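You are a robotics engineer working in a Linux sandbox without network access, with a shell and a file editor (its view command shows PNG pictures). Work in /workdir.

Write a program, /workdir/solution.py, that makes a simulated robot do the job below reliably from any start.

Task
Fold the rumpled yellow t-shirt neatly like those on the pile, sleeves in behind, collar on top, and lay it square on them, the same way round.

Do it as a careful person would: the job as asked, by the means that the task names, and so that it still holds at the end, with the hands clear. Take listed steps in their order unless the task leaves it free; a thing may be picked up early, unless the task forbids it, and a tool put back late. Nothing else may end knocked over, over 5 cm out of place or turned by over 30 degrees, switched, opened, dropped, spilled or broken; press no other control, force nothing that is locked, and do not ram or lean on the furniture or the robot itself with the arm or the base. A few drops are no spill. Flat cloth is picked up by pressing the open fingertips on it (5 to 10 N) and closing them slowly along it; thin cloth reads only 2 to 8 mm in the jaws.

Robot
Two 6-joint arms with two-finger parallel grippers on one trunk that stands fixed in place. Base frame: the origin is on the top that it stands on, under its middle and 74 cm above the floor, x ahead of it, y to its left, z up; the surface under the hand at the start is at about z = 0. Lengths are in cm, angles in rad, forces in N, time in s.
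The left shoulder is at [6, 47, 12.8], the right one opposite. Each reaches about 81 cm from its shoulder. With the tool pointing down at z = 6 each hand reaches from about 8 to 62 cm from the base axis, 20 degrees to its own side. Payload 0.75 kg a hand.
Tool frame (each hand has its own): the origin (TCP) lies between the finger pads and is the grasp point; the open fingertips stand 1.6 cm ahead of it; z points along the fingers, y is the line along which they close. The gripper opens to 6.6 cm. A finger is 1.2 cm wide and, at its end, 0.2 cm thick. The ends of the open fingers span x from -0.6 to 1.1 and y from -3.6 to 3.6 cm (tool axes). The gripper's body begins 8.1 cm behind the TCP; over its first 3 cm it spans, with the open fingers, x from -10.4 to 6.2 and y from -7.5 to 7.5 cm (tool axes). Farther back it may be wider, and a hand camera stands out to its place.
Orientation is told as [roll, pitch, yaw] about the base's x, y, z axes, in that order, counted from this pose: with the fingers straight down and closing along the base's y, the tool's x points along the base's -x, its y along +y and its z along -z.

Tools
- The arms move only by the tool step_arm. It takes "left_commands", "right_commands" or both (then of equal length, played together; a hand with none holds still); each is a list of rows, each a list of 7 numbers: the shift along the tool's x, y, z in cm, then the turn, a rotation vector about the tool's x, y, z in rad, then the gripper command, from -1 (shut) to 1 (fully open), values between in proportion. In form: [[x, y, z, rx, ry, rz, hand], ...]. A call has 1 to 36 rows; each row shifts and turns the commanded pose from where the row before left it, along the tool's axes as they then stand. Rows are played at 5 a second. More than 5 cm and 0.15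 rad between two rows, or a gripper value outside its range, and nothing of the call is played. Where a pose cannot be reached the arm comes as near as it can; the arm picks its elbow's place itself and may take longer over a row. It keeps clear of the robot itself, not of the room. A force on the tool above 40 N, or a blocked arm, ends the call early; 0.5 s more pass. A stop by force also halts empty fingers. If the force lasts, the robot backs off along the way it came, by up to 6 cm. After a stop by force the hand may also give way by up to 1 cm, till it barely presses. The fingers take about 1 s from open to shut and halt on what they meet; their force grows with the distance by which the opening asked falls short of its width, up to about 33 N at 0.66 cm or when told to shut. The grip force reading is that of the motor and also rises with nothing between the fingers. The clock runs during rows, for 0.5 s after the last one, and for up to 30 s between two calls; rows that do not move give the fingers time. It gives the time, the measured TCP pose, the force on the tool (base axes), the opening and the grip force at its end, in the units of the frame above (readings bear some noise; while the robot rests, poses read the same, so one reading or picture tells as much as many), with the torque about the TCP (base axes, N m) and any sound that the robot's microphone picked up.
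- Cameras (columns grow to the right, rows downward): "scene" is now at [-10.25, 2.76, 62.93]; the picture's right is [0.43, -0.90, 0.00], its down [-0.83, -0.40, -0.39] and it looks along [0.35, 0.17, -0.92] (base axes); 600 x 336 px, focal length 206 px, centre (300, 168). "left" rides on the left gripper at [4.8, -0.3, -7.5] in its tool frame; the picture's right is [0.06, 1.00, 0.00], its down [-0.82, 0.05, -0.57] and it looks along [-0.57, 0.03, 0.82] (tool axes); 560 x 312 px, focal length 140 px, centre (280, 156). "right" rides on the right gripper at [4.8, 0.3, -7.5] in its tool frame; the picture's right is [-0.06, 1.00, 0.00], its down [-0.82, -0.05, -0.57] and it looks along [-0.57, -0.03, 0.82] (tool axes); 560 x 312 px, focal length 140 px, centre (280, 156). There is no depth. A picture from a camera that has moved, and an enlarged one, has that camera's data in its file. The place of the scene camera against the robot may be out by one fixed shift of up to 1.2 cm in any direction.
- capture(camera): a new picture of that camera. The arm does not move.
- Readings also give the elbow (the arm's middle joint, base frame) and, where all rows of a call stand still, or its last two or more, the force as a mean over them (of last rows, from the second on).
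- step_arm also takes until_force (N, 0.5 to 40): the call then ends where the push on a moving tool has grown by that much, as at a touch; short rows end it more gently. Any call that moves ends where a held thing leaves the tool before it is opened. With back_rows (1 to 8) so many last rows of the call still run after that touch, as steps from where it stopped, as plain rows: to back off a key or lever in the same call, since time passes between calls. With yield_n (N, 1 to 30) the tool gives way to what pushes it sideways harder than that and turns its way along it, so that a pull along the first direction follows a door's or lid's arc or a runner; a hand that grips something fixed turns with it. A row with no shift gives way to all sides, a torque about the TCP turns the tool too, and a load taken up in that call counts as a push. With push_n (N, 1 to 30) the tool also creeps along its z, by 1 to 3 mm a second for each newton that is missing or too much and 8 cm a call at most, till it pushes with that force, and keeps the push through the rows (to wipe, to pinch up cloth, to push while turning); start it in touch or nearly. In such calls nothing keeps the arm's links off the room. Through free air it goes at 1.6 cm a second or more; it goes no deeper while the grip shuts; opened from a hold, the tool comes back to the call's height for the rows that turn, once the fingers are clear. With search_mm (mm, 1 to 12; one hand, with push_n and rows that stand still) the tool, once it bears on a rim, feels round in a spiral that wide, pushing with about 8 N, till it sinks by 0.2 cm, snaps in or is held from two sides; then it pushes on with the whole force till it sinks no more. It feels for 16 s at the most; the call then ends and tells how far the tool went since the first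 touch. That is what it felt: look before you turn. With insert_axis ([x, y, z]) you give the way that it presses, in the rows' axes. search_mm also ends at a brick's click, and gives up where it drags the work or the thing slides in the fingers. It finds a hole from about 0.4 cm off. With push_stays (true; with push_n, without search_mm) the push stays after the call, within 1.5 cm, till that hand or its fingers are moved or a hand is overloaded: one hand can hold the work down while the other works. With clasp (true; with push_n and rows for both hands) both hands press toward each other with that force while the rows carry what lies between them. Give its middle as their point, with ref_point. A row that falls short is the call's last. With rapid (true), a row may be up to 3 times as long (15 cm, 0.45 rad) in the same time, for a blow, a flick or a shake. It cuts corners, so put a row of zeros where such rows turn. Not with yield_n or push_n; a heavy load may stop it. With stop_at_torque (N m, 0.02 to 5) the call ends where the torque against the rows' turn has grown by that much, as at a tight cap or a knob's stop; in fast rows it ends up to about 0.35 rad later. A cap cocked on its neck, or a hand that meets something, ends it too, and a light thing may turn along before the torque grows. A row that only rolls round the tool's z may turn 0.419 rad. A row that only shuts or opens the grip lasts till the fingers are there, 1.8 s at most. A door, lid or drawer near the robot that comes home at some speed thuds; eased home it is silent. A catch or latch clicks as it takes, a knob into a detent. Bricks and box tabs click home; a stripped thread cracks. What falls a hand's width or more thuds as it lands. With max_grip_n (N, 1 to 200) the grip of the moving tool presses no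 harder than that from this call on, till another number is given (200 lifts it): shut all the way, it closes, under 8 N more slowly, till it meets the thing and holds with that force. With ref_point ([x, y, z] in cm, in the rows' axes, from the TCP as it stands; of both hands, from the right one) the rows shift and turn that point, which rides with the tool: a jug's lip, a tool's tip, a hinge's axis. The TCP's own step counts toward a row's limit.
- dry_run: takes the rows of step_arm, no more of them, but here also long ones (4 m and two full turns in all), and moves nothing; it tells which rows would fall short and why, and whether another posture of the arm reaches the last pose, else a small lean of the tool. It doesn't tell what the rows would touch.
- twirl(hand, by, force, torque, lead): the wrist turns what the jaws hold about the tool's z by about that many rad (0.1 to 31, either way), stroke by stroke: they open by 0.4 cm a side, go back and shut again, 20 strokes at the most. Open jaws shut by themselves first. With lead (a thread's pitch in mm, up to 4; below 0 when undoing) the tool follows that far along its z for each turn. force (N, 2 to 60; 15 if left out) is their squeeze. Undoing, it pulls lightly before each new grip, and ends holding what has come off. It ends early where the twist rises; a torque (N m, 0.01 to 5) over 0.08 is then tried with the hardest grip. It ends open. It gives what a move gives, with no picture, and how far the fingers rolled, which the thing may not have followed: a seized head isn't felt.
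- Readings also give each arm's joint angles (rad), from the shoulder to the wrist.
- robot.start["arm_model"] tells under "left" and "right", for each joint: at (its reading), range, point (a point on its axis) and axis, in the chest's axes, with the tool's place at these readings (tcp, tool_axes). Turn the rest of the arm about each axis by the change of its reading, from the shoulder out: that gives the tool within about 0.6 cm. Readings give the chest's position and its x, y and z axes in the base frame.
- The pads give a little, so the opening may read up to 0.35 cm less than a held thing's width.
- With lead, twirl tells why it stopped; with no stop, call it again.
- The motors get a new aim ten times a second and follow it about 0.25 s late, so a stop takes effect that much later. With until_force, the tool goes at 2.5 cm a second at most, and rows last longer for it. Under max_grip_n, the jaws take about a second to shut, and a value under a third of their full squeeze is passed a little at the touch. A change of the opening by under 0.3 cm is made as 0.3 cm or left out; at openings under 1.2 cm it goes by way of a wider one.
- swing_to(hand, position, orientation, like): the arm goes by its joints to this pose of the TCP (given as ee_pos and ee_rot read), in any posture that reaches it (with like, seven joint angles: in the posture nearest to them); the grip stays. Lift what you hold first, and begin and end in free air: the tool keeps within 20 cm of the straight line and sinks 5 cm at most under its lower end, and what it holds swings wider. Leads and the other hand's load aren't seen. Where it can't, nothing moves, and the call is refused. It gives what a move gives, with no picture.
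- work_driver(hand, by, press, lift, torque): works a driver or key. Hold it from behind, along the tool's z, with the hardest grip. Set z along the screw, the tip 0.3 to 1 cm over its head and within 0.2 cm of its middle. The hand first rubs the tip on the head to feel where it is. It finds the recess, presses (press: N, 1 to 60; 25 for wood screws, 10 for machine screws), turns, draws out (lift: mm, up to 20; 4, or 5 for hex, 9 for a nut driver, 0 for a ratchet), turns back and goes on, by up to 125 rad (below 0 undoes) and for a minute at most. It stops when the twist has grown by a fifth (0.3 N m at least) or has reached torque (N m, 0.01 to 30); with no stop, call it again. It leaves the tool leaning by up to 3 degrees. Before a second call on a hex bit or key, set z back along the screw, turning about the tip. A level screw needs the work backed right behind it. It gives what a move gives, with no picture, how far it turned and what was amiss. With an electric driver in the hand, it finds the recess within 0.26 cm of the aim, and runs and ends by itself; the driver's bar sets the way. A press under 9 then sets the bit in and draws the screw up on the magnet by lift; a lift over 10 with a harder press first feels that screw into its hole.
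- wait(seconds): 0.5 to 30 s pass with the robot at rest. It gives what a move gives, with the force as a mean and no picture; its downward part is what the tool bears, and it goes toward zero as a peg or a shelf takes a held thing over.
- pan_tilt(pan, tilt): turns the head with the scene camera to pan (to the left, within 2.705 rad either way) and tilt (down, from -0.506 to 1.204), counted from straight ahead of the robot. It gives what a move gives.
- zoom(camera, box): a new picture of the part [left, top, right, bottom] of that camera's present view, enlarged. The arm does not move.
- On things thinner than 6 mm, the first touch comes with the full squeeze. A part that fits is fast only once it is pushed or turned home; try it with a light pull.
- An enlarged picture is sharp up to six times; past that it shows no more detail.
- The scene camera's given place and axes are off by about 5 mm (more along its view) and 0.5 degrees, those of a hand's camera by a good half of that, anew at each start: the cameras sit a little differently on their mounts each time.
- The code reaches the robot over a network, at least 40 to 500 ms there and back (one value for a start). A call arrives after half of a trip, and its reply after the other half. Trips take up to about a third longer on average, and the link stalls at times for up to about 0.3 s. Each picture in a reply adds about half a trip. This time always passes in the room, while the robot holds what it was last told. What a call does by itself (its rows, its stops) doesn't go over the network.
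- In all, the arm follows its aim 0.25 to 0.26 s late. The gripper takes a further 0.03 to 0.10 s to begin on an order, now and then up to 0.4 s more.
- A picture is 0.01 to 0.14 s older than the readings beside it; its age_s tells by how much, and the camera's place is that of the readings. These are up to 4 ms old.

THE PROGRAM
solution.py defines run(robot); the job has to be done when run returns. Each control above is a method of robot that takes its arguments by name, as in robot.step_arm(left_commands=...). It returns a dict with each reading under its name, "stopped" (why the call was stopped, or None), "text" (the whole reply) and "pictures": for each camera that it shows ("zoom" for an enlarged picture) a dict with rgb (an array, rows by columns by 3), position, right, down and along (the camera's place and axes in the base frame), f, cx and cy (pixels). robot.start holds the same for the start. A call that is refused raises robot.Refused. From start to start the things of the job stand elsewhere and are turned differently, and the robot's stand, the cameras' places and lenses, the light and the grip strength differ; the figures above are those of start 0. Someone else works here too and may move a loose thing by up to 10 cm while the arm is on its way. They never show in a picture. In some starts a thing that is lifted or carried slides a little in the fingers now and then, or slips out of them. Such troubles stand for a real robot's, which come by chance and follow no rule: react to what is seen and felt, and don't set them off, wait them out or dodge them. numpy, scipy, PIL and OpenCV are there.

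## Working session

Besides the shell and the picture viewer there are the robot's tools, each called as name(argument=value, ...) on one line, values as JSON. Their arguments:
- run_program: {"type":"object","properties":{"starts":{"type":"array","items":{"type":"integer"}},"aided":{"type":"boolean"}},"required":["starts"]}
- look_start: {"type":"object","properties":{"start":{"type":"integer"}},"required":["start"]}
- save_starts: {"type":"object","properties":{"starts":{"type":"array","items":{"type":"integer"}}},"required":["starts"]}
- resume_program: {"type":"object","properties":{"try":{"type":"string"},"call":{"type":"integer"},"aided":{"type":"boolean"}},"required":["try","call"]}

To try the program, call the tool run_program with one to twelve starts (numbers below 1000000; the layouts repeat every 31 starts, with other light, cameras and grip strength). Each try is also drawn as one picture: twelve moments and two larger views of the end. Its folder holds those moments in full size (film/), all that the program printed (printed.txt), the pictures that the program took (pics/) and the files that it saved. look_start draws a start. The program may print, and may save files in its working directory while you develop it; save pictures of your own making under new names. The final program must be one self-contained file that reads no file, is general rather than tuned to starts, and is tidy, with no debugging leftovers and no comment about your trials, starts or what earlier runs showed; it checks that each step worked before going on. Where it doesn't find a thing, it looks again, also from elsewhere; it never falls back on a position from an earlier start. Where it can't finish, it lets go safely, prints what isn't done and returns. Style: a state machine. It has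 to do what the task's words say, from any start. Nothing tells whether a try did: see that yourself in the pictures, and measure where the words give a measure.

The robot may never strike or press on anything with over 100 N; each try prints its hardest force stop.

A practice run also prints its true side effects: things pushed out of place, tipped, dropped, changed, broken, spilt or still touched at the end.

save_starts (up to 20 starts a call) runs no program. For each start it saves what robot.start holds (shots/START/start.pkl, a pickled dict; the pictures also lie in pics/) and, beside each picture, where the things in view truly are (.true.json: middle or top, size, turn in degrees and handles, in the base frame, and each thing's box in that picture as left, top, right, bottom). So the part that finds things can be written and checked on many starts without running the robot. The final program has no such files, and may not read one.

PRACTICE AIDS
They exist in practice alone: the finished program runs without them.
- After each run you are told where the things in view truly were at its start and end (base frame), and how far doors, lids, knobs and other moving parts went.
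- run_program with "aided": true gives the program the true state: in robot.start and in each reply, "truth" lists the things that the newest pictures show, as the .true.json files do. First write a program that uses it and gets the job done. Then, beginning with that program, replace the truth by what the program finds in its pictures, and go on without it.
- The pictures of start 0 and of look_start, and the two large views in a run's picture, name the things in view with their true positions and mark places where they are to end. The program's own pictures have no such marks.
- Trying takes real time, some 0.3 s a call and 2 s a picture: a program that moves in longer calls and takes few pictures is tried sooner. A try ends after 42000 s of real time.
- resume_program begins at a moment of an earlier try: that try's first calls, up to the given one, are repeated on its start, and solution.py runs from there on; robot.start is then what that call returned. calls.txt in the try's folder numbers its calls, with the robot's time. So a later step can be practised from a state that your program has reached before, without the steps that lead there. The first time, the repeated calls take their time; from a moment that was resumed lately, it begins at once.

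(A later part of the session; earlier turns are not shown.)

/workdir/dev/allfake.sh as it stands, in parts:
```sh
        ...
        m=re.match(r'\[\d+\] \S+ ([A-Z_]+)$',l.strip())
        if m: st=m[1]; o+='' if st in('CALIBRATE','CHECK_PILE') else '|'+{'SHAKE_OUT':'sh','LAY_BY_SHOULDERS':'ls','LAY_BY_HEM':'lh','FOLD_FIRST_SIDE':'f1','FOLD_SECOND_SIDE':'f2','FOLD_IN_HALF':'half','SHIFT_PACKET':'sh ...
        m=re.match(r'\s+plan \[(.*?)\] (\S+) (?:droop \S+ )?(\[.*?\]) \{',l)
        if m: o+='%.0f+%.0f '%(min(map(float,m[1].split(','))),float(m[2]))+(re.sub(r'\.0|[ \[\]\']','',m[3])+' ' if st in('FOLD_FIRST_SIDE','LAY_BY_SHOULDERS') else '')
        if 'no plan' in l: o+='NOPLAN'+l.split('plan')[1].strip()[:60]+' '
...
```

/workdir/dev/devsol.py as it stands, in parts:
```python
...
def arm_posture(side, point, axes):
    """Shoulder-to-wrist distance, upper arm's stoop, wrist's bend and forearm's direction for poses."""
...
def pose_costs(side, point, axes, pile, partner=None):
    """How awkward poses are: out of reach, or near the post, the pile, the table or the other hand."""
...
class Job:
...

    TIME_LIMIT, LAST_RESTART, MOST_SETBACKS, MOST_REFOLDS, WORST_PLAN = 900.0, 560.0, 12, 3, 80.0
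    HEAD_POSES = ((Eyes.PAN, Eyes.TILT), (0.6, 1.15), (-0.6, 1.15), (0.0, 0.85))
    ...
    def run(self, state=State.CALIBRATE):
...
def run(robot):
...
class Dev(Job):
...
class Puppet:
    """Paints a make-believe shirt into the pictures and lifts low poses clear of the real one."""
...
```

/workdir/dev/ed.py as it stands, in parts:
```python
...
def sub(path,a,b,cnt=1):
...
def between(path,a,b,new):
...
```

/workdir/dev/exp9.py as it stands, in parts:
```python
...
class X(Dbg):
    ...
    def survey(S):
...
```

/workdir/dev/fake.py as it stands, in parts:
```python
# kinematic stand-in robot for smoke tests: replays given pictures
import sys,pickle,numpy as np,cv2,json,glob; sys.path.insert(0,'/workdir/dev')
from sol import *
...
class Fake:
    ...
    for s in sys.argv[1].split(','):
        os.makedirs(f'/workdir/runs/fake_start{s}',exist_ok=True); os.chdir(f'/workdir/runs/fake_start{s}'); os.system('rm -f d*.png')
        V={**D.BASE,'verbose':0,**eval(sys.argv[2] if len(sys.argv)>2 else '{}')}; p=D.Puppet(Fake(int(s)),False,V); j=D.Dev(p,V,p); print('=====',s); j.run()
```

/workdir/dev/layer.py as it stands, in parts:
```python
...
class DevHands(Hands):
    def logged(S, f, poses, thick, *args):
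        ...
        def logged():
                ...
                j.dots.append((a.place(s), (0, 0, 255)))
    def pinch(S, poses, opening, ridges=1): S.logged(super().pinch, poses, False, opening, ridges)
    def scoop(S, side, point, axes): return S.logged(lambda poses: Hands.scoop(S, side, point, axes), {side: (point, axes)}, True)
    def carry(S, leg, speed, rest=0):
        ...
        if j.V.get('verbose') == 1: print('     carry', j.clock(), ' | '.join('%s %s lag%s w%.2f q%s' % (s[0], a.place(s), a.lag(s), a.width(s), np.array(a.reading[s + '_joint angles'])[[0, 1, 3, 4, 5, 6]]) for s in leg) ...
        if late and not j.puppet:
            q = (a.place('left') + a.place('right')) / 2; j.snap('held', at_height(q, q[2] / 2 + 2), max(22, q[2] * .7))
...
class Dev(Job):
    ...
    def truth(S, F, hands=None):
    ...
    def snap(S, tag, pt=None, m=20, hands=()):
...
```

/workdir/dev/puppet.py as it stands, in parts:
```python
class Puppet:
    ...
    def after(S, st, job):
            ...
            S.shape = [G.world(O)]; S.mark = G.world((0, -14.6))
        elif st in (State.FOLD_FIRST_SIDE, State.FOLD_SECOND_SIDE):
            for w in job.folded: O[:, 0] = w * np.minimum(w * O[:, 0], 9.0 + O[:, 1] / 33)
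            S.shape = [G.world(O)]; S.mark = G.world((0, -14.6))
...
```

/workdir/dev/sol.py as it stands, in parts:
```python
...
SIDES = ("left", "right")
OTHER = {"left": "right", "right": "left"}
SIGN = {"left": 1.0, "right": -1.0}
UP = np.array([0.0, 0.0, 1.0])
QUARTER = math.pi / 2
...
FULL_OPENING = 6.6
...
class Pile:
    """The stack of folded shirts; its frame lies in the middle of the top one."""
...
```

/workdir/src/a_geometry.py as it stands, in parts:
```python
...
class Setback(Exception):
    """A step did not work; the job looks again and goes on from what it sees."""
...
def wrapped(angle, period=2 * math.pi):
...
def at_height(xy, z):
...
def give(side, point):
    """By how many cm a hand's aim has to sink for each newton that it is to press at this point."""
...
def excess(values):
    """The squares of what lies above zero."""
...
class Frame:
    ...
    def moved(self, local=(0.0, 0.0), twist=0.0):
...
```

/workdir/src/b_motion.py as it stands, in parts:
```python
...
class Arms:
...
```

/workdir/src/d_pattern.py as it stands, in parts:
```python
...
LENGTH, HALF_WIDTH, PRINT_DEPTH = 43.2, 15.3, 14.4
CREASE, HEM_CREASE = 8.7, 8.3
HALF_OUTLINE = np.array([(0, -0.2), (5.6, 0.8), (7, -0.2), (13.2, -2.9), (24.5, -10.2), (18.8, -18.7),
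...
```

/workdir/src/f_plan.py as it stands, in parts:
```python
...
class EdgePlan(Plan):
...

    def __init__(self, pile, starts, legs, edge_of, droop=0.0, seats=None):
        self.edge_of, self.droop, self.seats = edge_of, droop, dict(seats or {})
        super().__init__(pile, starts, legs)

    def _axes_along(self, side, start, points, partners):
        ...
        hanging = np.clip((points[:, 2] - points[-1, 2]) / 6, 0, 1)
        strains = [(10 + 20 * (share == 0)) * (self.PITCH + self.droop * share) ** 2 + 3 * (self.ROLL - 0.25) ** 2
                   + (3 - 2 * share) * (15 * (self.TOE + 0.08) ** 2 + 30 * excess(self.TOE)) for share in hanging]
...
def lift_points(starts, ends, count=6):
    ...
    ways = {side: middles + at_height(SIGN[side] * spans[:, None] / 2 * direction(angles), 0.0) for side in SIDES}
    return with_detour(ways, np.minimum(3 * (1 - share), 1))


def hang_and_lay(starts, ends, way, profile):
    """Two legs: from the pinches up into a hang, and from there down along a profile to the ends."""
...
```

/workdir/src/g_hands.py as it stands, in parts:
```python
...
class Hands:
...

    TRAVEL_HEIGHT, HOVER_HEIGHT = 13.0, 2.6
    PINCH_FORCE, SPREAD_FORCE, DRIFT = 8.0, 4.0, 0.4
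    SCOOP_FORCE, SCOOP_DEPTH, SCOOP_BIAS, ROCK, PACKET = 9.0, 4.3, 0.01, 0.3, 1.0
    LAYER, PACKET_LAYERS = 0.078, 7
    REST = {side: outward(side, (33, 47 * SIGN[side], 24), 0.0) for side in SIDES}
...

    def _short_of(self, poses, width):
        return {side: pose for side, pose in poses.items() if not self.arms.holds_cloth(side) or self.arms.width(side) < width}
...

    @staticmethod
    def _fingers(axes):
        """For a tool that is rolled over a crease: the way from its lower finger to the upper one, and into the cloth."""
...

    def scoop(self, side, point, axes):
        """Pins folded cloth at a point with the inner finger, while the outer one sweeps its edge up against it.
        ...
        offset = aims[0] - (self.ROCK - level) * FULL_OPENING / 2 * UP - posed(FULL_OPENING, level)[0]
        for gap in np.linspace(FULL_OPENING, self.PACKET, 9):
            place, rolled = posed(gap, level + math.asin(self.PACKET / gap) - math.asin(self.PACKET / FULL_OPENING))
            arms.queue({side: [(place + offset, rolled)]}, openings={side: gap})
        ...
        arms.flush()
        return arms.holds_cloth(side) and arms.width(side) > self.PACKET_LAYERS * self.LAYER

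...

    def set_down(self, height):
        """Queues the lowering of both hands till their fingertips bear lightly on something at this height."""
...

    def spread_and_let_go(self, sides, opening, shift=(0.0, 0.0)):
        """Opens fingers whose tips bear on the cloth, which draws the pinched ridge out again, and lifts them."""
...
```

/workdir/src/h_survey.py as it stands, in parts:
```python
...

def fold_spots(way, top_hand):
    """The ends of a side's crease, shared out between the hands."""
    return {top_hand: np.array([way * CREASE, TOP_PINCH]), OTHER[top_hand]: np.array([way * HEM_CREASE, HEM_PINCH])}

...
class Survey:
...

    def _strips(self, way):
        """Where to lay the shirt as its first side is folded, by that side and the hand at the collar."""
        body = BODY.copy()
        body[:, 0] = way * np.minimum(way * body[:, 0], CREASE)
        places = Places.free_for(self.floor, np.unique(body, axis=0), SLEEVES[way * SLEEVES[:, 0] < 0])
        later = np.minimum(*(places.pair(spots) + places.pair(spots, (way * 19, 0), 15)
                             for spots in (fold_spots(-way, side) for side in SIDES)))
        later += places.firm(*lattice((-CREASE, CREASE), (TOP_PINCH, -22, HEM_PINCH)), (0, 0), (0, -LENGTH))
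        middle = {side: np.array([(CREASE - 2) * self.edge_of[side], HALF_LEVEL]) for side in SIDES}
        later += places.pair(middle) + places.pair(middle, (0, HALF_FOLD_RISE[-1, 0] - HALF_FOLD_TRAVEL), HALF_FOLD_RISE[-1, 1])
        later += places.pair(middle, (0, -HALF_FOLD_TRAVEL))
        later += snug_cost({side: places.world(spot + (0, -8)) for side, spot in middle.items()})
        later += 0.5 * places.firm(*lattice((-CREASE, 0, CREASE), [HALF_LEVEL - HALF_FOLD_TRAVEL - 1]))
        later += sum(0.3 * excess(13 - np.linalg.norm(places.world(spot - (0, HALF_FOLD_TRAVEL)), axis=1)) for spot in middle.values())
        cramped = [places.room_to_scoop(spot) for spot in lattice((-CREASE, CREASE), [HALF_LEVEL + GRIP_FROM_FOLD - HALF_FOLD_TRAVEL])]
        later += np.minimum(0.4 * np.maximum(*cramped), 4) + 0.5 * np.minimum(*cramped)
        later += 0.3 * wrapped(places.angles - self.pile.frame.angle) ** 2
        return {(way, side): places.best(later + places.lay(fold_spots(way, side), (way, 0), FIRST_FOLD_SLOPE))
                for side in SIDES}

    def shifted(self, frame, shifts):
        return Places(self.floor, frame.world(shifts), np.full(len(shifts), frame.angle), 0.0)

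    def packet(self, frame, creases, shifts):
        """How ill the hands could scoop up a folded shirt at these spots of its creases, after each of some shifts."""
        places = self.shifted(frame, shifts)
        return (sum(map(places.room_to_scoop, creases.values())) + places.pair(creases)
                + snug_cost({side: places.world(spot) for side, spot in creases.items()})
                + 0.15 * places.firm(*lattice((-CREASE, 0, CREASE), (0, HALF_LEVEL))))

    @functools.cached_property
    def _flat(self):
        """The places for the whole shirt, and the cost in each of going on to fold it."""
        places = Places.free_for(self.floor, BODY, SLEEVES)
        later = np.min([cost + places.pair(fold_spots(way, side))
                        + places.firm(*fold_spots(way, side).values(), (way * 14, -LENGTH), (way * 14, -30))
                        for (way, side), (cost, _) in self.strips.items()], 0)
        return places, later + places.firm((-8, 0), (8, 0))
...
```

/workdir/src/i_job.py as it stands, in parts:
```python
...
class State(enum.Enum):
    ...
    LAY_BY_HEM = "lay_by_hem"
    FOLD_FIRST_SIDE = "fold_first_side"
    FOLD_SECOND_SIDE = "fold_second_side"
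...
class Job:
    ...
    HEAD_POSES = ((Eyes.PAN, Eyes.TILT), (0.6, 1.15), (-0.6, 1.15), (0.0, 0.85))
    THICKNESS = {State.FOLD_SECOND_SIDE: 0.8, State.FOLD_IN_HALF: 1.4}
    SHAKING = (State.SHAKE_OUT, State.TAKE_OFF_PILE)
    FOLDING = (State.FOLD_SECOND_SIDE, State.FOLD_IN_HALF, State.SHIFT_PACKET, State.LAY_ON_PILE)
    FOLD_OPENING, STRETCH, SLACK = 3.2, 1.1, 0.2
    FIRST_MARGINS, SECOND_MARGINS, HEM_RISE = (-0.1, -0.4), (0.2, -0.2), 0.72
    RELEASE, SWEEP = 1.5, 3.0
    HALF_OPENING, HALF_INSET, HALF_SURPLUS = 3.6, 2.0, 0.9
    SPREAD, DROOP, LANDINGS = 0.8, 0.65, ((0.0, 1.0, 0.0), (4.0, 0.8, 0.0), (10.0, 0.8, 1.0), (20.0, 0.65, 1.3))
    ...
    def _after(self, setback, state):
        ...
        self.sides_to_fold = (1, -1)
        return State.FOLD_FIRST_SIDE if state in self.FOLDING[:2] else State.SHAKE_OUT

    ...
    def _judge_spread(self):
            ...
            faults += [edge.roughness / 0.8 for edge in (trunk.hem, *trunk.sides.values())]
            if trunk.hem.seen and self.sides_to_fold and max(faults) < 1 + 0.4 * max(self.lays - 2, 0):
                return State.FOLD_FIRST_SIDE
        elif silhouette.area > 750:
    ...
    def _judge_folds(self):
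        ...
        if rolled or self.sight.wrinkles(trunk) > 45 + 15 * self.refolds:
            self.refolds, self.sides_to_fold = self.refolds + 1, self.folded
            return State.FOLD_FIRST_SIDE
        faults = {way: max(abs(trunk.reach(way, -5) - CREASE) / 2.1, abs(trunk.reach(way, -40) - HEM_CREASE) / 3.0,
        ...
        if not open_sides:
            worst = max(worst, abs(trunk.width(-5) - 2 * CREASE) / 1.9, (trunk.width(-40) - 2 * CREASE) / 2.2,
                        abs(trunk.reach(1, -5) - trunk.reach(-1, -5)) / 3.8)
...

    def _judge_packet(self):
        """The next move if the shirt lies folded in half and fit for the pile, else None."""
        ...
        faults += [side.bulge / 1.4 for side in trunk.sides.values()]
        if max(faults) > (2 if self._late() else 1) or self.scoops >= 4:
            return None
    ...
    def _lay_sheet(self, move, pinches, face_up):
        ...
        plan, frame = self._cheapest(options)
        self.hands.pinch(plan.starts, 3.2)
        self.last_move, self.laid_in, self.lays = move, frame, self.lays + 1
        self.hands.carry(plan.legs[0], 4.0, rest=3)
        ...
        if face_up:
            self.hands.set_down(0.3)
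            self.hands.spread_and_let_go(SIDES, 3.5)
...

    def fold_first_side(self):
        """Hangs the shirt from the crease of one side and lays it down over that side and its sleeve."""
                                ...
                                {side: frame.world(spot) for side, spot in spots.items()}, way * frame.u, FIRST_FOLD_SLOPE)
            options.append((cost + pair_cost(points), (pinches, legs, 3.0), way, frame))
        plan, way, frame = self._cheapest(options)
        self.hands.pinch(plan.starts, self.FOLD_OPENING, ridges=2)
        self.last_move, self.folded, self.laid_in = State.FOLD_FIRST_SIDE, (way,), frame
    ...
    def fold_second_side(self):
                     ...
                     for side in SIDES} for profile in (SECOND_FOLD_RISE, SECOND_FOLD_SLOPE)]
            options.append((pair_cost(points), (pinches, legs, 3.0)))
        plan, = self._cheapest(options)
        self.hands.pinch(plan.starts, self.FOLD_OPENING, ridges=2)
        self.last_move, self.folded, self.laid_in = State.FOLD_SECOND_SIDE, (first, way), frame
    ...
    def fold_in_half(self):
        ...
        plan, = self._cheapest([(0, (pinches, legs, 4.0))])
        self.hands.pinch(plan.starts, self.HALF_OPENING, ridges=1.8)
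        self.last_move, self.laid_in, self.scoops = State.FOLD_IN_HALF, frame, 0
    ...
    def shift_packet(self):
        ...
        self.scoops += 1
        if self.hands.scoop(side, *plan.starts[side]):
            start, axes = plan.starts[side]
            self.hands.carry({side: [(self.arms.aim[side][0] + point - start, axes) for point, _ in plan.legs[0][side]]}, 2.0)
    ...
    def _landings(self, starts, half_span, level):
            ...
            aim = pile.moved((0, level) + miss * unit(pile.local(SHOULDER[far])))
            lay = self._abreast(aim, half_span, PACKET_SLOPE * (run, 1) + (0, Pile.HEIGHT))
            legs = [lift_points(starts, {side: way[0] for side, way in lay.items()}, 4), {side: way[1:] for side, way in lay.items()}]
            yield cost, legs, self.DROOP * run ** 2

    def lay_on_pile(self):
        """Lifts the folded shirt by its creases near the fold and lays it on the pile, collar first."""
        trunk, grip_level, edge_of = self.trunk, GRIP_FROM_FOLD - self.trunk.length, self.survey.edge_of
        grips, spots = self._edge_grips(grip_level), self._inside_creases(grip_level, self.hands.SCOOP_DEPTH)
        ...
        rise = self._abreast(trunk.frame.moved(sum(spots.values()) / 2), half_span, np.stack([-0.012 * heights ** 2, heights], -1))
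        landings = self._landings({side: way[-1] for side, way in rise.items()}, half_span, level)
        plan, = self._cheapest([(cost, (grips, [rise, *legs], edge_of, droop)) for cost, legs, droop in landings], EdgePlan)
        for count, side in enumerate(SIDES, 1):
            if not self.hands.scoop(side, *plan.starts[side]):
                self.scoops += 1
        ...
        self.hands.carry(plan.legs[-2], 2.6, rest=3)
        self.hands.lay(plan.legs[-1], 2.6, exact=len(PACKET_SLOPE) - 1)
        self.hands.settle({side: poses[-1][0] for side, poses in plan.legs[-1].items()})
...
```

```bash
cd /workdir; python - <<'EOF'
import sys; sys.path.insert(0,'dev')
from ed import *
sub('src/d_pattern.py','CREASE, HEM_CREASE = 8.7, 8.3','CREASE, HEM_CREASE = 9.2, 7.0\nFAN = DIRECT = True')
# hands
between('src/g_hands.py','    def _short_of(','    @staticmethod\n    def _fingers','''    def pinch(self, poses, opening, both_layers=()):
        """Pinches cloth up into a ridge and lifts that a little; a hand that gets too little tries again, wider and harder.

        The hands named in both_layers need the shirt's front and its back in the ridge.
        """
        arms = self.arms
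        for attempt in range(3):
            hover = {side: (point + self.HOVER_HEIGHT * UP, axes) for side, (point, axes) in poses.items()}
            if attempt:
                self.set_down({side: point[2] for side, (point, _) in poses.items()})
                self.spread_and_let_go(poses, opening)
                opening = min(opening + 1.0, FULL_OPENING)
                arms.move({side: [pose] for side, pose in hover.items()}, 2.0, dict.fromkeys(poses, opening))
            else:
                self.go(hover, dict.fromkeys(poses, opening))
            self._touch({side: point for side, (point, _) in poses.items()})
            self._press(poses, self.PINCH_FORCE + 1.5 * attempt)
            arms.work_fingers(dict.fromkeys(poses, 0.0), 3 + round(opening / 2))
            arms.flush()
            arms.queue({side: [(at_height(arms.aim[side][0], arms.place(side)[2] + self.TRIAL_LIFT), None)] for side in poses}, 1.5)
            arms.pause(poses, 1)
            arms.flush()
            poses = {side: pose for side, pose in poses.items()
                     if not arms.holds_cloth(side) or side in both_layers and arms.width(side) < 3 * self.LAYER}
            if not poses:
                return
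        if not all(map(arms.holds_cloth, poses)):
            raise Setback("the fingers did not catch the cloth")

''')
sub('src/g_hands.py','    TRAVEL_HEIGHT, HOVER_HEIGHT = 13.0, 2.6\n    PINCH_FORCE, SPREAD_FORCE, DRIFT = 8.0,','    TRAVEL_HEIGHT, HOVER_HEIGHT, TRIAL_LIFT = 13.0, 2.6, 2.8\n    PINCH_FORCE, SPREAD_FORCE, DRIFT = 8.6,')
sub('src/g_hands.py','''SCOOP_BIAS, ROCK, PACKET = 9.0, 4.3, 0.01, 0.3, 1.0
    LAYER, PACKET_LAYERS = 0.078, 7''','''SCOOP_BIAS, ROCK = 9.0, 4.3, 0.01, 0.3
    LAYER = 0.078''')
sub('src/g_hands.py','def scoop(self, side, point, axes):','def scoop(self, side, point, axes, layers):')
sub('src/g_hands.py','''        for gap in np.linspace(FULL_OPENING, self.PACKET, 9):
            place, rolled = posed(gap, level + math.asin(self.PACKET / gap) - math.asin(self.PACKET / FULL_OPENING))''','''        thickness = 0.3 + 1.1 * layers * self.LAYER
        for gap in np.linspace(FULL_OPENING, 1.0, 9):
            place, rolled = posed(gap, level + math.asin(thickness / gap) - math.asin(thickness / FULL_OPENING))''')
sub('src/g_hands.py','arms.width(side) > self.PACKET_LAYERS * self.LAYER','arms.width(side) > (layers - 1) * self.LAYER')
between('src/g_hands.py','    def set_down(','    def spread_and_let_go','''    def set_down(self, heights):
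        """Queues the lowering of hands till their fingertips bear lightly on something at these heights."""
        arms = self.arms
        arms.queue({side: [(arms.aim[side][0] - (arms.place(side)[2] - height + self.SPREAD_FORCE * give(
            side, arms.aim[side][0])) * UP, None)] for side, height in heights.items()}, 1.0)

''')
# plan
sub('src/f_plan.py','''droop=0.0, seats=None):
        self.edge_of, self.droop, self.seats = edge_of, droop, dict(seats or {})''','''droop=0.0, seats=None):
        self.edge_of, self.droop, self.seats = edge_of, droop, dict(seats or {})
        self.roll = 0.25 if droop else 0.54''')
sub('src/f_plan.py','3 * (self.ROLL - 0.25) ** 2','3 * (self.ROLL - self.roll) ** 2')
# survey
sub('src/h_survey.py','''

def fold_spots(''','''STRIP_SLOPE = np.array([(-24.5, 27), (-23.5, 24.5), (-20.5, 21.5), (-16.5, 17.5), (-12, 13), (-7.5, 8.6), (-3.5, 4.9), (0, 1.8)])
STRIP_LEVEL = -19.5
FAN_SLOPE = np.array([(31, 20), (25, 16.5), (19, 12), (13, 7.5), (6.5, 3.3), (0, 0)])
FAN_PINCHES, RIDGE, BIGHT, FAN_DRAG = (CREASE - 0.1, HEM_CREASE - 1.0), 2.0, 2.1, 5.0


def fan_way(pinch, crease):
    """A hand's way, as (offset from the middle line, height), that first drags the far side out and then folds back over it."""
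    held = pinch - RIDGE
    height = held + crease - BIGHT
    return np.vstack([FAN_SLOPE + (-crease - FAN_DRAG - 0.23 * (held + crease), height),
                      np.linspace((-crease - 1, height), (held, 1.0), 5)])


def fold_spots(''')
between('src/h_survey.py','    def _strips(','    def shifted(','''    def _strips(self, way):
        """Where to lay the shirt as its first side is folded, by that side and the hand at the collar."""
        if FAN:
            places = Places.free_for(self.floor, lattice(way * np.linspace(-11, 12, 7), np.linspace(-LENGTH, -1, 11)),
                                     lattice(way * np.array([-14, 16]), (-5, -15, -25, -38)))
            later = 0.0
        else:
            body = BODY.copy()
            body[:, 0] = way * np.minimum(way * body[:, 0], CREASE)
            places = Places.free_for(self.floor, np.unique(body, axis=0), SLEEVES[way * SLEEVES[:, 0] < 0])
            later = np.minimum(*(places.pair(spots) + places.pair(spots, (way * 19, 0), 15)
                                 for spots in (fold_spots(-way, side) for side in SIDES)))
        later += places.firm(*lattice((-CREASE, CREASE), (TOP_PINCH, -22, HEM_PINCH)), (0, 0), (0, -LENGTH))
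        if DIRECT:
            creases = {side: np.array([CREASE * self.edge_of[side], STRIP_LEVEL]) for side in SIDES}
            later += sum(map(places.room_to_scoop, creases.values())) + places.pair(creases) + places.pair(creases, height=26)
            later += snug_cost({side: places.world(spot) for side, spot in creases.items()})
        else:
            middle = {side: np.array([(CREASE - 2) * self.edge_of[side], HALF_LEVEL]) for side in SIDES}
            later += places.pair(middle) + places.pair(middle, (0, HALF_FOLD_RISE[-1, 0] - HALF_FOLD_TRAVEL), HALF_FOLD_RISE[-1, 1])
            later += places.pair(middle, (0, -HALF_FOLD_TRAVEL))
            later += snug_cost({side: places.world(spot + (0, -8)) for side, spot in middle.items()})
            later += 0.5 * places.firm(*lattice((-CREASE, 0, CREASE), [HALF_LEVEL - HALF_FOLD_TRAVEL - 1]))
            later += sum(0.3 * excess(13 - np.linalg.norm(places.world(spot - (0, HALF_FOLD_TRAVEL)), axis=1)) for spot in middle.values())
            cramped = [places.room_to_scoop(spot) for spot in lattice((-CREASE, CREASE), [HALF_LEVEL + GRIP_FROM_FOLD - HALF_FOLD_TRAVEL])]
            later += np.minimum(0.4 * np.maximum(*cramped), 4) + 0.5 * np.minimum(*cramped)
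        later += 0.3 * wrapped(places.angles - self.pile.frame.angle) ** 2
        if FAN:
            later += sum(sampled(self.floor.snags, places.world(spot)) for spot in lattice(way * np.array([-13, 10, 15]), np.linspace(-LENGTH - 1, 0, 8)))
            top, hem = (fan_way(*pair) for pair in zip(FAN_PINCHES, (CREASE, HEM_CREASE)))
            return {(way, side): places.best(later + sum(
                places.pair({side: (way * top[k, 0], TOP_PINCH), OTHER[side]: (way * hem[k, 0], HEM_PINCH)}, height=(top[k, 1] + hem[k, 1]) / 2)
                for k in (0, len(FAN_SLOPE) - 1, -1))) for side in SIDES}
        return {(way, side): places.best(later + places.lay(fold_spots(way, side), (way, 0), FIRST_FOLD_SLOPE))
                for side in SIDES}

''')
# job
sub('src/i_job.py','''    FOLD_FIRST_SIDE = "fold_first_side"''','''    FOLD_SIDES = "fold_sides"
    FOLD_FIRST_SIDE = "fold_first_side"''')
sub('src/i_job.py','THICKNESS = {State.FOLD_SECOND_SIDE: 0.8,','THICKNESS = {State.FOLD_SIDES: 0.8, State.FOLD_SECOND_SIDE: 0.8,')
sub('src/i_job.py','''    FOLD_OPENING, STRETCH, SLACK = 3.2, 1.1, 0.2
    FIRST_MARGINS, SECOND_MARGINS, HEM_RISE = (-0.1, -0.4), (0.2, -0.2), 0.72''','''    FOLD_OPENING, STRETCH, SLACK = 4.4, 1.1, 0.2
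    FIRST_MARGINS, SECOND_MARGINS, HEM_RISE = (-0.1, -1.0), (0.2, -0.4), (0.87, 0.72)''')
sub('src/i_job.py','HALF_OPENING, HALF_INSET, HALF_SURPLUS = 3.6, 2.0, 0.9','HALF_OPENING, HALF_INSET, HALF_SURPLUS = 5.0, 2.0, 0.9\n    FOLD_BIGHT = 3.3')
sub('src/i_job.py','''        return State.FOLD_FIRST_SIDE if state in self.FOLDING[:2] else State.SHAKE_OUT''','''        return self._fold() if state in self.FOLDING[:2] or state is State.LAY_ON_PILE and DIRECT else State.SHAKE_OUT

    def _fold(self):
        return State.FOLD_SIDES if FAN else State.FOLD_FIRST_SIDE''')
sub('src/i_job.py','''max(faults) < 1 + 0.4 * max(self.lays - 2, 0):
                return State.FOLD_FIRST_SIDE''','''max(faults) < 1 + 0.4 * max(self.lays - 2, 0):
                return self._fold()''')
sub('src/i_job.py','''self.refolds + 1, self.folded
            return State.FOLD_FIRST_SIDE''','''self.refolds + 1, self.folded
            return self._fold()''')
between('src/i_job.py','''            worst = max(worst, abs(trunk.width(-5)''','    def _judge_packet','''            worst = max(worst, abs(trunk.width(-5) - 2 * Pile.HALF_SIZE[0]) / 2.4, (trunk.width(-40) - 2 * CREASE) / 1.5,
                        abs(trunk.reach(1, -5) - trunk.reach(-1, -5)) / 3.8)
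        if worst < self.LENIENCE + 0.2 * self.refolds:
            return State.FOLD_SECOND_SIDE if open_sides else State.LAY_ON_PILE if DIRECT else State.FOLD_IN_HALF
        self.refolds += 1
        self.sides_to_fold = open_sides or [min(faults, key=faults.get)]
        return self._fold()

''')
sub('src/i_job.py','    FOLD_BIGHT = 3.3','    FOLD_BIGHT, LENIENCE = 3.3, 1.0')
sub('src/i_job.py','if max(faults) > (2 if self._late() else 1) or','if max(faults) > (2 if self._late() else self.LENIENCE) or')
sub('src/i_job.py','''        self.hands.pinch(plan.starts, 3.2)
        self.last_move, self.laid_in, self.lays''','''        self.hands.pinch(plan.starts, *((3.2,) if move is State.LAY_BY_SHOULDERS else (4.0, SIDES)))
        self.last_move, self.laid_in, self.lays''')
sub('src/i_job.py','self.hands.set_down(0.3)','self.hands.set_down(dict.fromkeys(SIDES, 0.3))')
sub('src/i_job.py','''    def fold_first_side(self):''','''    def fold_sides(self):
        """Hangs the shirt from the crease of one side and lays it down to and fro, so that both sides come to lie under it."""
        trunk, options = self.trunk, []
        for (way, top_hand), (cost, frame) in self.survey.strips.items():
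            if way not in self.sides_to_fold:
                continue
            hands, offsets = (top_hand, OTHER[top_hand]), np.array(FAN_PINCHES)
            if way in self.folded:
                offsets = np.minimum(offsets, trunk.reach(way, np.array([-5, -40])) - 1.2)
            else:
                offsets[1] -= np.clip(HALF_WIDTH - trunk.reach(way, -40), 0, 2)
            spots = self._crease_ends(way, *offsets)
            top, hem = (fan_way(*pair) for pair in zip(offsets, (CREASE, HEM_CREASE)))
            span = max(np.linalg.norm(spots[0] - spots[1]), 35.5) + self.STRETCH
            levels = np.sqrt(span ** 2 - ((top - hem) ** 2).sum(-1)) * [[0], [-1]] + TOP_PINCH + self.STRETCH / 2
            lay = {side: at_height(frame.world(np.stack([way * profile[:, 0], level], -1)), profile[:, 1])
                   for side, profile, level in zip(hands, (top, hem), levels)}
            pinches = {side: Pinch(trunk.frame.world(spot), trunk.frame.angle + QUARTER, strictness=8) for side, spot in zip(hands, spots)}
            points = {side: pinch.point for side, pinch in pinches.items()}
            legs = [hang_points(points, {side: lay[side][0] for side in SIDES})]
            legs += [{side: lay[side][part] for side in SIDES} for part in (slice(1, len(FAN_SLOPE)), slice(len(FAN_SLOPE), None))]
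            options.append((cost + pair_cost({side: point[:2] for side, point in points.items()}), (pinches, legs, 3.0), way, frame, hands[1]))
        plan, way, frame, hem_hand = self._cheapest(options)
        self.hands.pinch(plan.starts, self.FOLD_OPENING, [hem_hand])
        self.last_move, self.folded, self.laid_in = State.FOLD_SIDES, (way, -way), frame
        self.hands.carry(plan.legs[0], 3.5, rest=3)
        self.hands.lay(plan.legs[1], 3.0)
        self.hands.lay(plan.legs[2], 2.5)
        self.hands.let_go(SIDES, self.RELEASE, self.SWEEP * way * frame.u)
        return State.ASSESS

    def fold_first_side(self):''')
sub('src/i_job.py','''(pinches, legs, 3.0), way, frame))
        plan, way, frame = self._cheapest(options)
        self.hands.pinch(plan.starts, self.FOLD_OPENING, ridges=2)''','''(pinches, legs, 3.0), way, frame, OTHER[top_hand]))
        plan, way, frame, hem_hand = self._cheapest(options)
        self.hands.pinch(plan.starts, self.FOLD_OPENING, [hem_hand])''')
sub('src/i_job.py','''            options.append((pair_cost(points), (pinches, legs, 3.0)))
        plan, = self._cheapest(options)
        self.hands.pinch(plan.starts, self.FOLD_OPENING, ridges=2)''','''            options.append((pair_cost(points), (pinches, legs, 3.0), min(SIDES, key=lambda side: spots[side][1])))
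        plan, hem_hand = self._cheapest(options)
        self.hands.pinch(plan.starts, self.FOLD_OPENING, [hem_hand])''')
sub('src/i_job.py','self.HALF_OPENING, ridges=1.8)','self.HALF_OPENING, SIDES)')
sub('src/i_job.py','if self.hands.scoop(side, *plan.starts[side]):\n            start','if self.hands.scoop(side, *plan.starts[side], 8):\n            start')
sub('src/i_job.py','if not self.hands.scoop(side, *plan.starts[side]):','if not self.hands.scoop(side, *plan.starts[side], 4 if DIRECT else 8):')
sub('src/i_job.py','PACKET_SLOPE * (run, 1) + (0, Pile.HEIGHT))','(STRIP_SLOPE if DIRECT else PACKET_SLOPE) * (run, 1) + (0, Pile.HEIGHT))')
sub('src/i_job.py','yield cost, legs, self.DROOP * run ** 2','yield cost, legs, 0.0 if DIRECT else self.DROOP * run ** 2')
between('src/i_job.py','''        trunk, grip_level, edge_of = self.trunk, GRIP''','''        landings = self._landings({side: way[-1]''','''        trunk, edge_of = self.trunk, self.survey.edge_of
        if DIRECT:
            upper = (trunk.top + trunk.length - self.FOLD_BIGHT) / 2
            grip_level, level, slope, lag = trunk.top - upper, 1.15 - upper / 2, STRIP_SLOPE, 0.0
        else:
            grip_level, slope, lag = GRIP_FROM_FOLD - trunk.length, PACKET_SLOPE, -0.012
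            level = (trunk.length - trunk.top) / 2 + grip_level
        grips, spots = self._edge_grips(grip_level), self._inside_creases(grip_level, self.hands.SCOOP_DEPTH)
        half_span = abs(spots["left"][0] - spots["right"][0]) / 2 + self.SPREAD
        heights = np.linspace(4, min(slope[0, 1] + Pile.HEIGHT - 2, 28), 3)
        rise = self._abreast(trunk.frame.moved(sum(spots.values()) / 2), half_span, np.stack([lag * heights ** 2, heights], -1))
''')
sub('src/i_job.py','exact=len(PACKET_SLOPE) - 1)','exact=len(slope) - 1)')
between('src/f_plan.py','def hang_and_lay(',None,'''def hang_points(starts, ends):
    """Ways on which two hands lift cloth from their pinches into a hang."""
    raised = {side: at_height(starts[side], max(starts[side][2], 3) + 1) for side in SIDES}
    lift = lift_points(raised, ends)
    return {side: np.vstack([raised[side], lift[side]]) for side in SIDES}


def hang_and_lay(starts, ends, way, profile):
    """Two legs: from the pinches up into a hang, and from there down along a profile to the ends."""
    lay = {side: lay_points(ends[side], way, profile) for side in SIDES}
    return [hang_points(starts, {side: lay[side][0] for side in SIDES}), {side: lay[side][1:] for side in SIDES}]
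''')
sub('src/f_plan.py','''    return with_detour(ways, np.minimum(3 * (1 - share), 1))''','''    ways = {side: way + np.outer(SIGN[side] * share * last[2] / 2, UP) for side, way in ways.items()}
    return with_detour(ways, np.minimum(3 * (1 - share), 1))''')
# dev layer
sub('dev/layer.py','def pinch(S, poses, opening, ridges=1): S.logged(super().pinch, poses, False, opening, ridges)','def pinch(S, poses, opening, both=()): S.logged(super().pinch, poses, False, opening, both)')
sub('dev/layer.py','def scoop(S, side, point, axes): return S.logged(lambda poses: Hands.scoop(S, side, point, axes),','def scoop(S, side, point, axes, n): return S.logged(lambda poses: Hands.scoop(S, side, point, axes, n),')
sub('dev/layer.py','''        if late and not j.puppet:''','''        if j.last_move is State.FOLD_SIDES and len(leg['left']) == 1 and not j.puppet and a.place('left')[2] > 5:
            q = (a.place('left') + a.place('right')) / 2; j.snap('fan', at_height(q, 5), 26); j.truth(j.laid_in, q)
        if late and not j.puppet:''')
sub('dev/puppet.py','elif st in (State.FOLD_FIRST_SIDE, State.FOLD_SECOND_SIDE):','elif st in (State.FOLD_SIDES, State.FOLD_FIRST_SIDE, State.FOLD_SECOND_SIDE):')
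sub('dev/puppet.py','9.0 + O[:, 1] / 33','9.3 + O[:, 1] / 20')
sub('dev/allfake.sh',"{'SHAKE_OUT':'sh',","{'FOLD_SIDES':'fan','SHAKE_OUT':'sh',")
sub('dev/allfake.sh',"('FOLD_FIRST_SIDE','LAY_BY_SHOULDERS')","('FOLD_SIDES','FOLD_FIRST_SIDE','LAY_BY_SHOULDERS')")
EOF
python dev/build.py; time python dev/fake.py 25 "dict(TIME_LIMIT=400,verbose=2)" 2>&1 | cut -c1-260 | grep -v "press\|truth"
```

```text
===== 25
[0] 0s/0 CALIBRATE
   pile [ 23.8 -22. ] 23 strips {'1l': (0.5, [31.0, 11.0], 22), '1r': (7.4, [31.0, 8.0], -38), '-1l': (0.6, [31.0, 12.0], 30), '-1r': (3.9, [30.0, 9.0], -38)}
[4] 1s/1 look area 352 print 0 collar 0.33 hems [51.1]
[4] 1s/1 SHAKE_OUT
   plan [6.6, 8.8] 0.3 ['left', ([34.0, 17.0], 38)] {'l': [(-56, 10), (-56, 72), (-56, 12)]} 0.1s
   plan [6.4, 18.1] 0.5 [([42.0, 9.0], 165)] {'l': [(-56, 12), (-19, 48), (-19, 12)], 'r': [(33, 5), (70, 36), (70, 12)]} 0.2s
[36] 50s/3 look area 1069 print 61 collar 0.13 hems [15.6, 18.6] | folded () len 33.3 top 1.9 hem(r 7.96 s -0.31) side-1(26.5..0.2 r 0.06 b 0.1) side1(32.2..-3.2 r 1.41 b 1.7) print [ -3.  -11.8] wr 0
[36] 50s/3 LAY_BY_SHOULDERS
   plan [136.9, 5.5] 1.3 [([35.0, 12.0], 0)] {'r': [(80, 50), (56, 48), (56, 36)], 'l': [(-42, 10), (-66, 24), (-66, 12)]} 0.2s
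[55] 82s/3 look area 1467 print 62 collar 0.15 hems [0.0, 16.5] | folded () len 43.3 top 0.7 hem(r 0.00 s -0.00) side-1(15.3..15.3 r 0.00 b 0.0) side1(15.3..15.3 r 0.00 b 0.0) print [  0.  -14.8] wr 0
[55] 82s/3 FOLD_SIDES
   plan [1.1, 8.9, 1.5, 104.3] 1.9 [1, ([31.0, 11.0], 22), 'right'] {'l': [(-10, 35), (22, 60), (22, 12), (13, 12)], 'r': [(0, 5), (32, 12), (32, 36), (23, 12)]} 0.5s
     laid [67] 103s/4 l err[ 0. -0.  0.] w1.20 | r err[-0. -0.  0.] w1.20
     laid [70] 108s/4 l err[-0.  0. -0.] w1.20 | r err[-0.  0.  0.] w1.20
[75] 114s/4 look area 719 print 62 | folded (1, -1) len 43.3 top 0.7 hem(r 0.03 s 0.00) side-1(9.1..7.4 r 0.03 b 0.1) side1(9.1..7.3 r 0.04 b 0.1) print [ -0.  -14.7] wr 0
[75] 114s/4 LAY_ON_PILE
   plan [0.0, 4.0, 10.0, 20.0] 7.4 droop 0.00 [] {'l': ['sw0', '60/0/-6', '60/0/-6', '46/0/-6'], 'r': ['sw0', '60/-0/-0', '60/0/-6', '60/-0/-6']} 1.1s
   find_pile err 0.24 shift 0.0
     laid [111] 164s/5 l err[-0.  0.  0.] w1.20 | r err[-0. -0.  0.] w1.20
[113] 168s/5 CHECK_PILE
[114] 172s/5 DONE
The shirt lies folded on the pile.
real	0m5.872s
user	0m6.460s
sys	0m0.220s
```

```bash
cd /workdir; time dev/allfake.sh 0,2,4,5,7,8,9,11,12,13,14,15,16,17,19,21,24,25,26,27,28,29,30,1,3,10,18,23
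```

```text
 0 |sh 26+3 16+1 |ls 16+4 (35,22,150) |fan 12+13 -1,(29,24,30),right |pile NOPLAN[(0.0, 288.6), (4.0, 288.5), (10.0, 288.6), (20.0, 288.6)] |GIVE_UP 
 2 |sh 9+0 8+1 |ls 6+1 (37,14,0) |fan 2+3 1,(31,15,15),right |pile 0+8 |DONE 
 4 |sh 10+0 10+0 |ls 7+1 (37,14,0) |fan 3+3 1,(31,17,15),right |pile 0+13 |DONE 
 5 |sh 6+0 6+0 |ls 5+1 (37,12,0) |fan 2+2 1,(31,13,22),right |pile 0+8 |DONE 
 7 |sh 5+0 5+1 |ls 3+2 (37,4,-30) |fan 1+1 1,(27,6,-45),left |pile 0+20 |DONE 
 8 |sh 7+0 6+0 |ls 6+1 (37,8,0) |fan 1+3 -1,(31,12,22),right |pile 0+26 |DONE 
 9 |sh 6+0 5+0 |ls 4+1 (37,8,7) |fan 1+2 -1,(31,10,30),right |pile 0+9 |DONE 
11 |sh 14+0 14+1 |ls 11+2 (37,16,0) |fan 3+3 1,(31,17,15),right |pile 0+8 |DONE 
12 |sh 6+0 6+0 |ls 3+1 (37,8,0) |fan 1+3 -1,(31,10,22),right |pile 0+18 |DONE 
13 |sh 2+0 2+1 |ls 2+1 (37,2,0) |fan 1+2 -1,(31,10,30),right |pile 0+20 |DONE 
14 |sh 7+0 6+0 |ls 4+1 (37,8,7) |fan 1+2 -1,(31,10,30),right |pile 0+12 |DONE 
15 |sh 3+0 3+0 |ls 3+1 (37,6,0) |fan 1+2 -1,(31,12,30),right |pile 0+16 |DONE 
16 |sh 2+0 2+0 |ls 1+1 (37,2,0) |fan 1+2 -1,(31,10,30),right |pile NOPLAN[(0.0, 886.7), (4.0, 415.3), (10.0, 311.5), (20.0, 120.3)] |GIVE_UP 
17 |sh 3+0 3+1 |ls 2+1 (37,4,0) |fan 1+2 -1,(31,10,30),right |pile NOPLAN[(0.0, 1067.2), (4.0, 453.2), (10.0, 350.0), (20.0, 115.9)] |GIVE_UP 
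19 |sh 5+0 5+1 |ls 4+2 (29,12,172) |fan 1+3 -1,(30,1,-45),left |pile 0+18 |DONE 
21 |sh 8+0 8+1 |ls 6+2 (31,12,150) |fan 2+3 -1,(31,16,45),right |pile NOPLAN[(0.0, 141.5), (4.0, 142.1), (10.0, 141.5), (20.0, 142.0)] |GIVE_UP 
24 |sh 3+0 3+0 |ls 2+1 (37,6,0) |fan 1+2 -1,(31,12,30),right |pile 0+18 |DONE 
25 |sh 7+0 6+0 |ls 6+1 (35,12,0) |fan 1+2 1,(31,11,22),right |pile 0+7 |DONE 
26 |sh 5+0 5+1 |ls 4+2 (31,12,150) |fan 1+3 -1,(33,12,38),right |pile 0+18 |DONE 
27 |sh 4+0 4+0 |ls 3+1 (37,6,0) |fan 1+2 -1,(31,12,30),right |pile 0+18 |DONE 
28 |sh 14+0 14+0 |ls 11+2 (37,16,0) |fan 3+3 1,(31,17,15),right |pile 0+8 |DONE 
29 |sh 3+0 3+1 |ls 3+1 (35,6,0) |fan 1+2 -1,(31,12,38),right |pile 0+22 |DONE 
30 |sh 9+0 9+0 |ls 7+1 (33,16,7) |fan 2+2 1,(31,15,15),right |pile 0+16 |DONE 
 1 |sh 60+1 59+0 |ls 45+2 (26,-15,-120) |fan 15+0 1,(18,-13,-105),left |pile 0+22 |DONE 
 3 |sh 32+1 31+0 |ls 23+2 (28,-15,-128) |fan 5+1 1,(20,-13,-120),left |pile 0+20 |DONE 
10 |sh 60+1 59+0 |ls 45+2 (28,-18,-135) |fan 23+2 1,(20,-17,-128),left |pile 0+9 |DONE 
18 |sh 59+1 58+0 |ls 46+2 (24,-11,-105) |fan 17+0 1,(18,-11,-105),left |pile 0+42 |DONE 
23 |sh 133+25 122+12 |ls 94+5 (17,-22,-7) |fan 55+8 -1,(22,-25,120),right |pile NOPLAN[(0.0, 425.1), (4.0, 425.0), (10.0, 425.1), (20.0, 425.2)] |GIVE_UP 
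real	2m12.621s
user	4m18.470s
sys	0m4.348s
```

```bash
cd /workdir; cat > /tmp/why.py <<'EOF'
import sys,os; sys.path.insert(0,'/workdir/dev')
import numpy as np
from fake import Fake
import devsol as D
from devsol import *
s=sys.argv[1]
os.chdir(f'/workdir/runs/fake_start{s}')
V={**D.BASE,'verbose':0,'TIME_LIMIT':400,'MOST_SETBACKS':0,**eval(sys.argv[2] if len(sys.argv)>2 else '{}')}
p=D.Puppet(Fake(int(s)),False,V); j=D.Dev(p,V,p)
old=j._cheapest
def ch(options,kind=Plan):
    if kind is EdgePlan:
        for o in options[::3]:
            pl=kind(j.eyes.pile,*o[1]); print('  cost',round(pl.cost))
            for sd in SIDES:
                P=[pl.starts[sd]]+[x for l in pl.legs for x in l[sd]]; Q=[pl.starts[OTHER[sd]]]+[x for l in pl.legs for x in l[OTHER[sd]]]
                print('   ',sd,'sw %.0f'%np.degrees(pl.seats[sd][0]),' '.join('%.0f'%pose_costs(sd,*a,j.eyes.pile,b[0]) for a,b in zip(P,Q)))
                print('      span',' '.join('%.0f'%arm_posture(sd,*a)[0] for a in P),'| bend',' '.join('%.1f'%arm_posture(sd,*a)[2] for a in P))
                print('      ',' '.join(str(a[0].round().astype(int)) for a in P[::2]))
    return old(options,kind)
j._cheapest=ch
import io,contextlib
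b=io.StringIO()
with contextlib.redirect_stdout(b): j.run()
t=b.getvalue(); print(t[t.rindex('LAY_ON_PILE'):][:2500])
EOF
for s in 0 21 16; do python /tmp/why.py $s; done
```

```text
LAY_ON_PILE
  cost 289
    left sw 0 1 1 0 0 0 0 0 0 0 0 0 0 0 0 2
      span 20 21 24 34 33 38 46 56 55 51 47 43 43 40 38 | bend 0.3 0.5 0.9 1.2 1.1 1.0 1.0 1.1 1.1 1.0 0.8 0.7 0.6 0.5 0.3
       [28 28  1] [28 29 16] [29 25 30] [35  8 33] [38 -4 31] [31 -4 24] [22 -3 15] [14 -3  8]
    right sw -24 262 2 1 2 1 0 0 0 0 0 0 0 0 0 1
      span 63 57 58 58 57 55 52 46 44 40 35 29 28 25 27 | bend 1.2 0.6 0.7 0.7 0.8 1.0 1.1 1.1 1.0 0.9 0.8 0.6 0.5 0.3 0.4
       [32 21  1] [33 20 16] [33 16 30] [37 -2 33] [ 38 -13  31] [ 31 -13  24] [ 22 -13  15] [ 14 -13   8]
  cost 289
    left sw 0 1 1 0 0 0 0 0 0 0 0 0 0 0 0 2
      span 20 21 24 34 33 37 42 50 49 46 43 44 41 38 37 | bend 0.3 0.5 0.9 1.2 1.1 0.9 0.9 0.9 0.9 0.8 0.7 0.7 0.6 0.4 0.3
       [28 28  1] [28 29 16] [28 25 30] [29  9 33] [29 -2 31] [25 -2 24] [19 -2 15] [14 -2  8]
    right sw -24 262 2 1 2 1 0 0 0 0 0 0 0 0 0 1
      span 63 57 58 58 57 55 49 41 39 36 32 32 28 25 28 | bend 1.2 0.6 0.7 0.7 0.8 1.0 0.9 0.9 0.9 0.8 0.6 0.6 0.4 0.2 0.4
       [32 21  1] [33 20 16] [32 16 30] [31 -1 33] [ 29 -12  31] [ 25 -12  24] [ 19 -12  15] [ 14 -12   8]
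   no plan [(0.0, 288.6), (4.0, 288.5), (10.0, 288.6), (20.0, 288.6)]
   SETBACK [77] 122s/7 l [33. 47. 24.] w1.50 q[ 0.5 -0.3  1.4  0.   2.   0.5] | r [ 33. -47.  24.] w1.50 q[ 0.  -0.1  1.7 -0.   1.5  0. ]
lay_on_pile: the hands cannot work there
[77] 122s/7 GIVE_UP
Not done: the shirt does not lie neatly folded on the pile.

LAY_ON_PILE
  cost 142
    left sw -12 1 1 0 0 0 0 0 0 0 0 0 0 0 0 2
      span 25 25 27 31 34 39 45 52 51 49 48 51 50 55 55 | bend 0.1 0.3 0.5 0.6 0.6 0.6 0.6 0.7 0.6 0.5 0.4 0.6 0.5 0.9 0.8
       [29 20  1] [28 21 16] [28 17 30] [25  1 33] [ 23 -11  31] [ 16 -13  24] [  8 -15  15] [  0 -18   8]
    right sw -24 115 2 0 2 1 0 0 0 0 0 0 1 0 2 7
      span 61 56 56 58 57 55 48 40 38 34 28 26 26 21 17 | bend 1.3 0.9 1.0 1.0 1.1 1.3 1.3 1.4 1.4 1.3 1.3 1.1 1.2 1.0 0.8
       [35 14  1] [35 14 16] [34 10 30] [30 -8 33] [ 26 -20  31] [ 19 -22  24] [ 10 -25  15] [  3 -27   8]
  cost 142
    left sw -12 1 1 0 0 0 0 0 0 0 0 0 0 0 0 3
      span 25 25 27 31 34 38 44 51 50 49 47 46 50 54 54 | bend 0.1 0.3 0.5 0.6 0.6 0.5 0.5 0.6 0.6 0.5 0.3 0.2 0.5 0.9 0.8
       [29 20  1] [28 21 16] [27 17 30] [20  0 33] [ 15 -12  31] [ 11 -13  24] [  5 -15  15] [  0 -16   8]
    right sw -24 115 2 0 2 0 0 0 0 0 0 0 0 0 2 5
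      span 61 56 56 58 56 53 45 36 33 31 31 26 25 21 18 | bend 1.3 0.9 1.0 1.0 1.1 1.2 1.3 1.4 1.3 1.4 1.3 1.3 1.1 0.9 0.7
       [35 14  1] [35 14 16] [33  9 30] [24 -9 33] [ 18 -21  31] [ 13 -23  24] [  8 -24  15] [  3 -26   8]
   no plan [(0.0, 141.5), (4.0, 142.1), (10.0, 141.5), (20.0, 142.0)]
   SETBACK [78] 121s/7 l [33. 47. 24.] w1.50 q[ 0.3 -0.4  1.7 -0.   1.8  0.3] | r [ 33. -47.  24.] w1.50 q[ 0.  -0.1  1.7 -0.   1.5 -0. ]
lay_on_pile: the hands cannot work there
[78] 121s/7 GIVE_UP
Not done: the shirt does not lie neatly folded on the pile.

LAY_ON_PILE
  cost 887
    left sw 24 1 1 0 0 0 0 1 1029 805 436 161 11 2 2 2
      span 31 30 31 34 40 49 58 70 68 66 62 59 59 59 56 | bend 0.3 0.3 0.4 0.5 0.5 0.6 0.6 0.3 0.2 0.2 0.1 0.2 0.4 0.6 0.4
       [30 14  1] [30 15 16] [32  9 30] [ 39 -15  33] [ 44 -32  31] [ 37 -30  24] [ 29 -27  15] [ 22 -25   8]
    right sw 0 1 1 0 1 0 0 0 0 0 0 0 0 0 0 2
      span 56 54 55 58 56 50 47 48 44 40 34 28 22 18 17 | bend 1.1 1.1 1.3 1.3 1.4 1.4 1.6 1.8 1.7 1.6 1.6 1.5 1.5 1.4 1.3
       [34  7  1] [35  6 16] [36  0 30] [ 39 -25  33] [ 41 -41  31] [ 34 -39  24] [ 26 -36  15] [ 18 -34   8]
  cost 120
    left sw 24 2 1 0 0 0 0 0 153 92 15 3 1 1 0 2
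      span 31 30 31 34 39 47 53 63 61 60 59 58 56 57 56 | bend 0.3 0.3 0.4 0.5 0.5 0.6 0.5 0.2 0.2 0.1 0.3 0.5 0.5 0.5 0.5
       [30 14  1] [30 15 16] [30 10 30] [ 34 -13  33] [ 36 -28  31] [ 31 -27  24] [ 26 -25  15] [ 21 -23   8]
    right sw 0 1 1 0 1 0 0 0 0 0 0 0 0 0 0 1
      span 56 54 55 58 55 48 43 41 38 34 29 24 20 19 19 | bend 1.1 1.1 1.3 1.3 1.4 1.3 1.5 1.8 1.7 1.6 1.6 1.5 1.5 1.3 1.2
       [34  7  1] [35  6 16] [34  1 30] [ 34 -23  33] [ 33 -38  31] [ 28 -36  24] [ 23 -34  15] [ 18 -33   8]
   no plan [(0.0, 886.7), (4.0, 415.3), (10.0, 311.5), (20.0, 120.3)]
   SETBACK [74] 115s/7 l [33. 47. 24.] w1.50 q[ 0.6 -0.2  1.4  0.   2.   0.6] | r [ 33. -47.  24.] w1.50 q[-0.  -0.1  1.7  0.   1.5 -0. ]
lay_on_pile: the hands cannot work there
[74] 115s/7 GIVE_UP
Not done: the shirt does not lie neatly folded on the pile.
```

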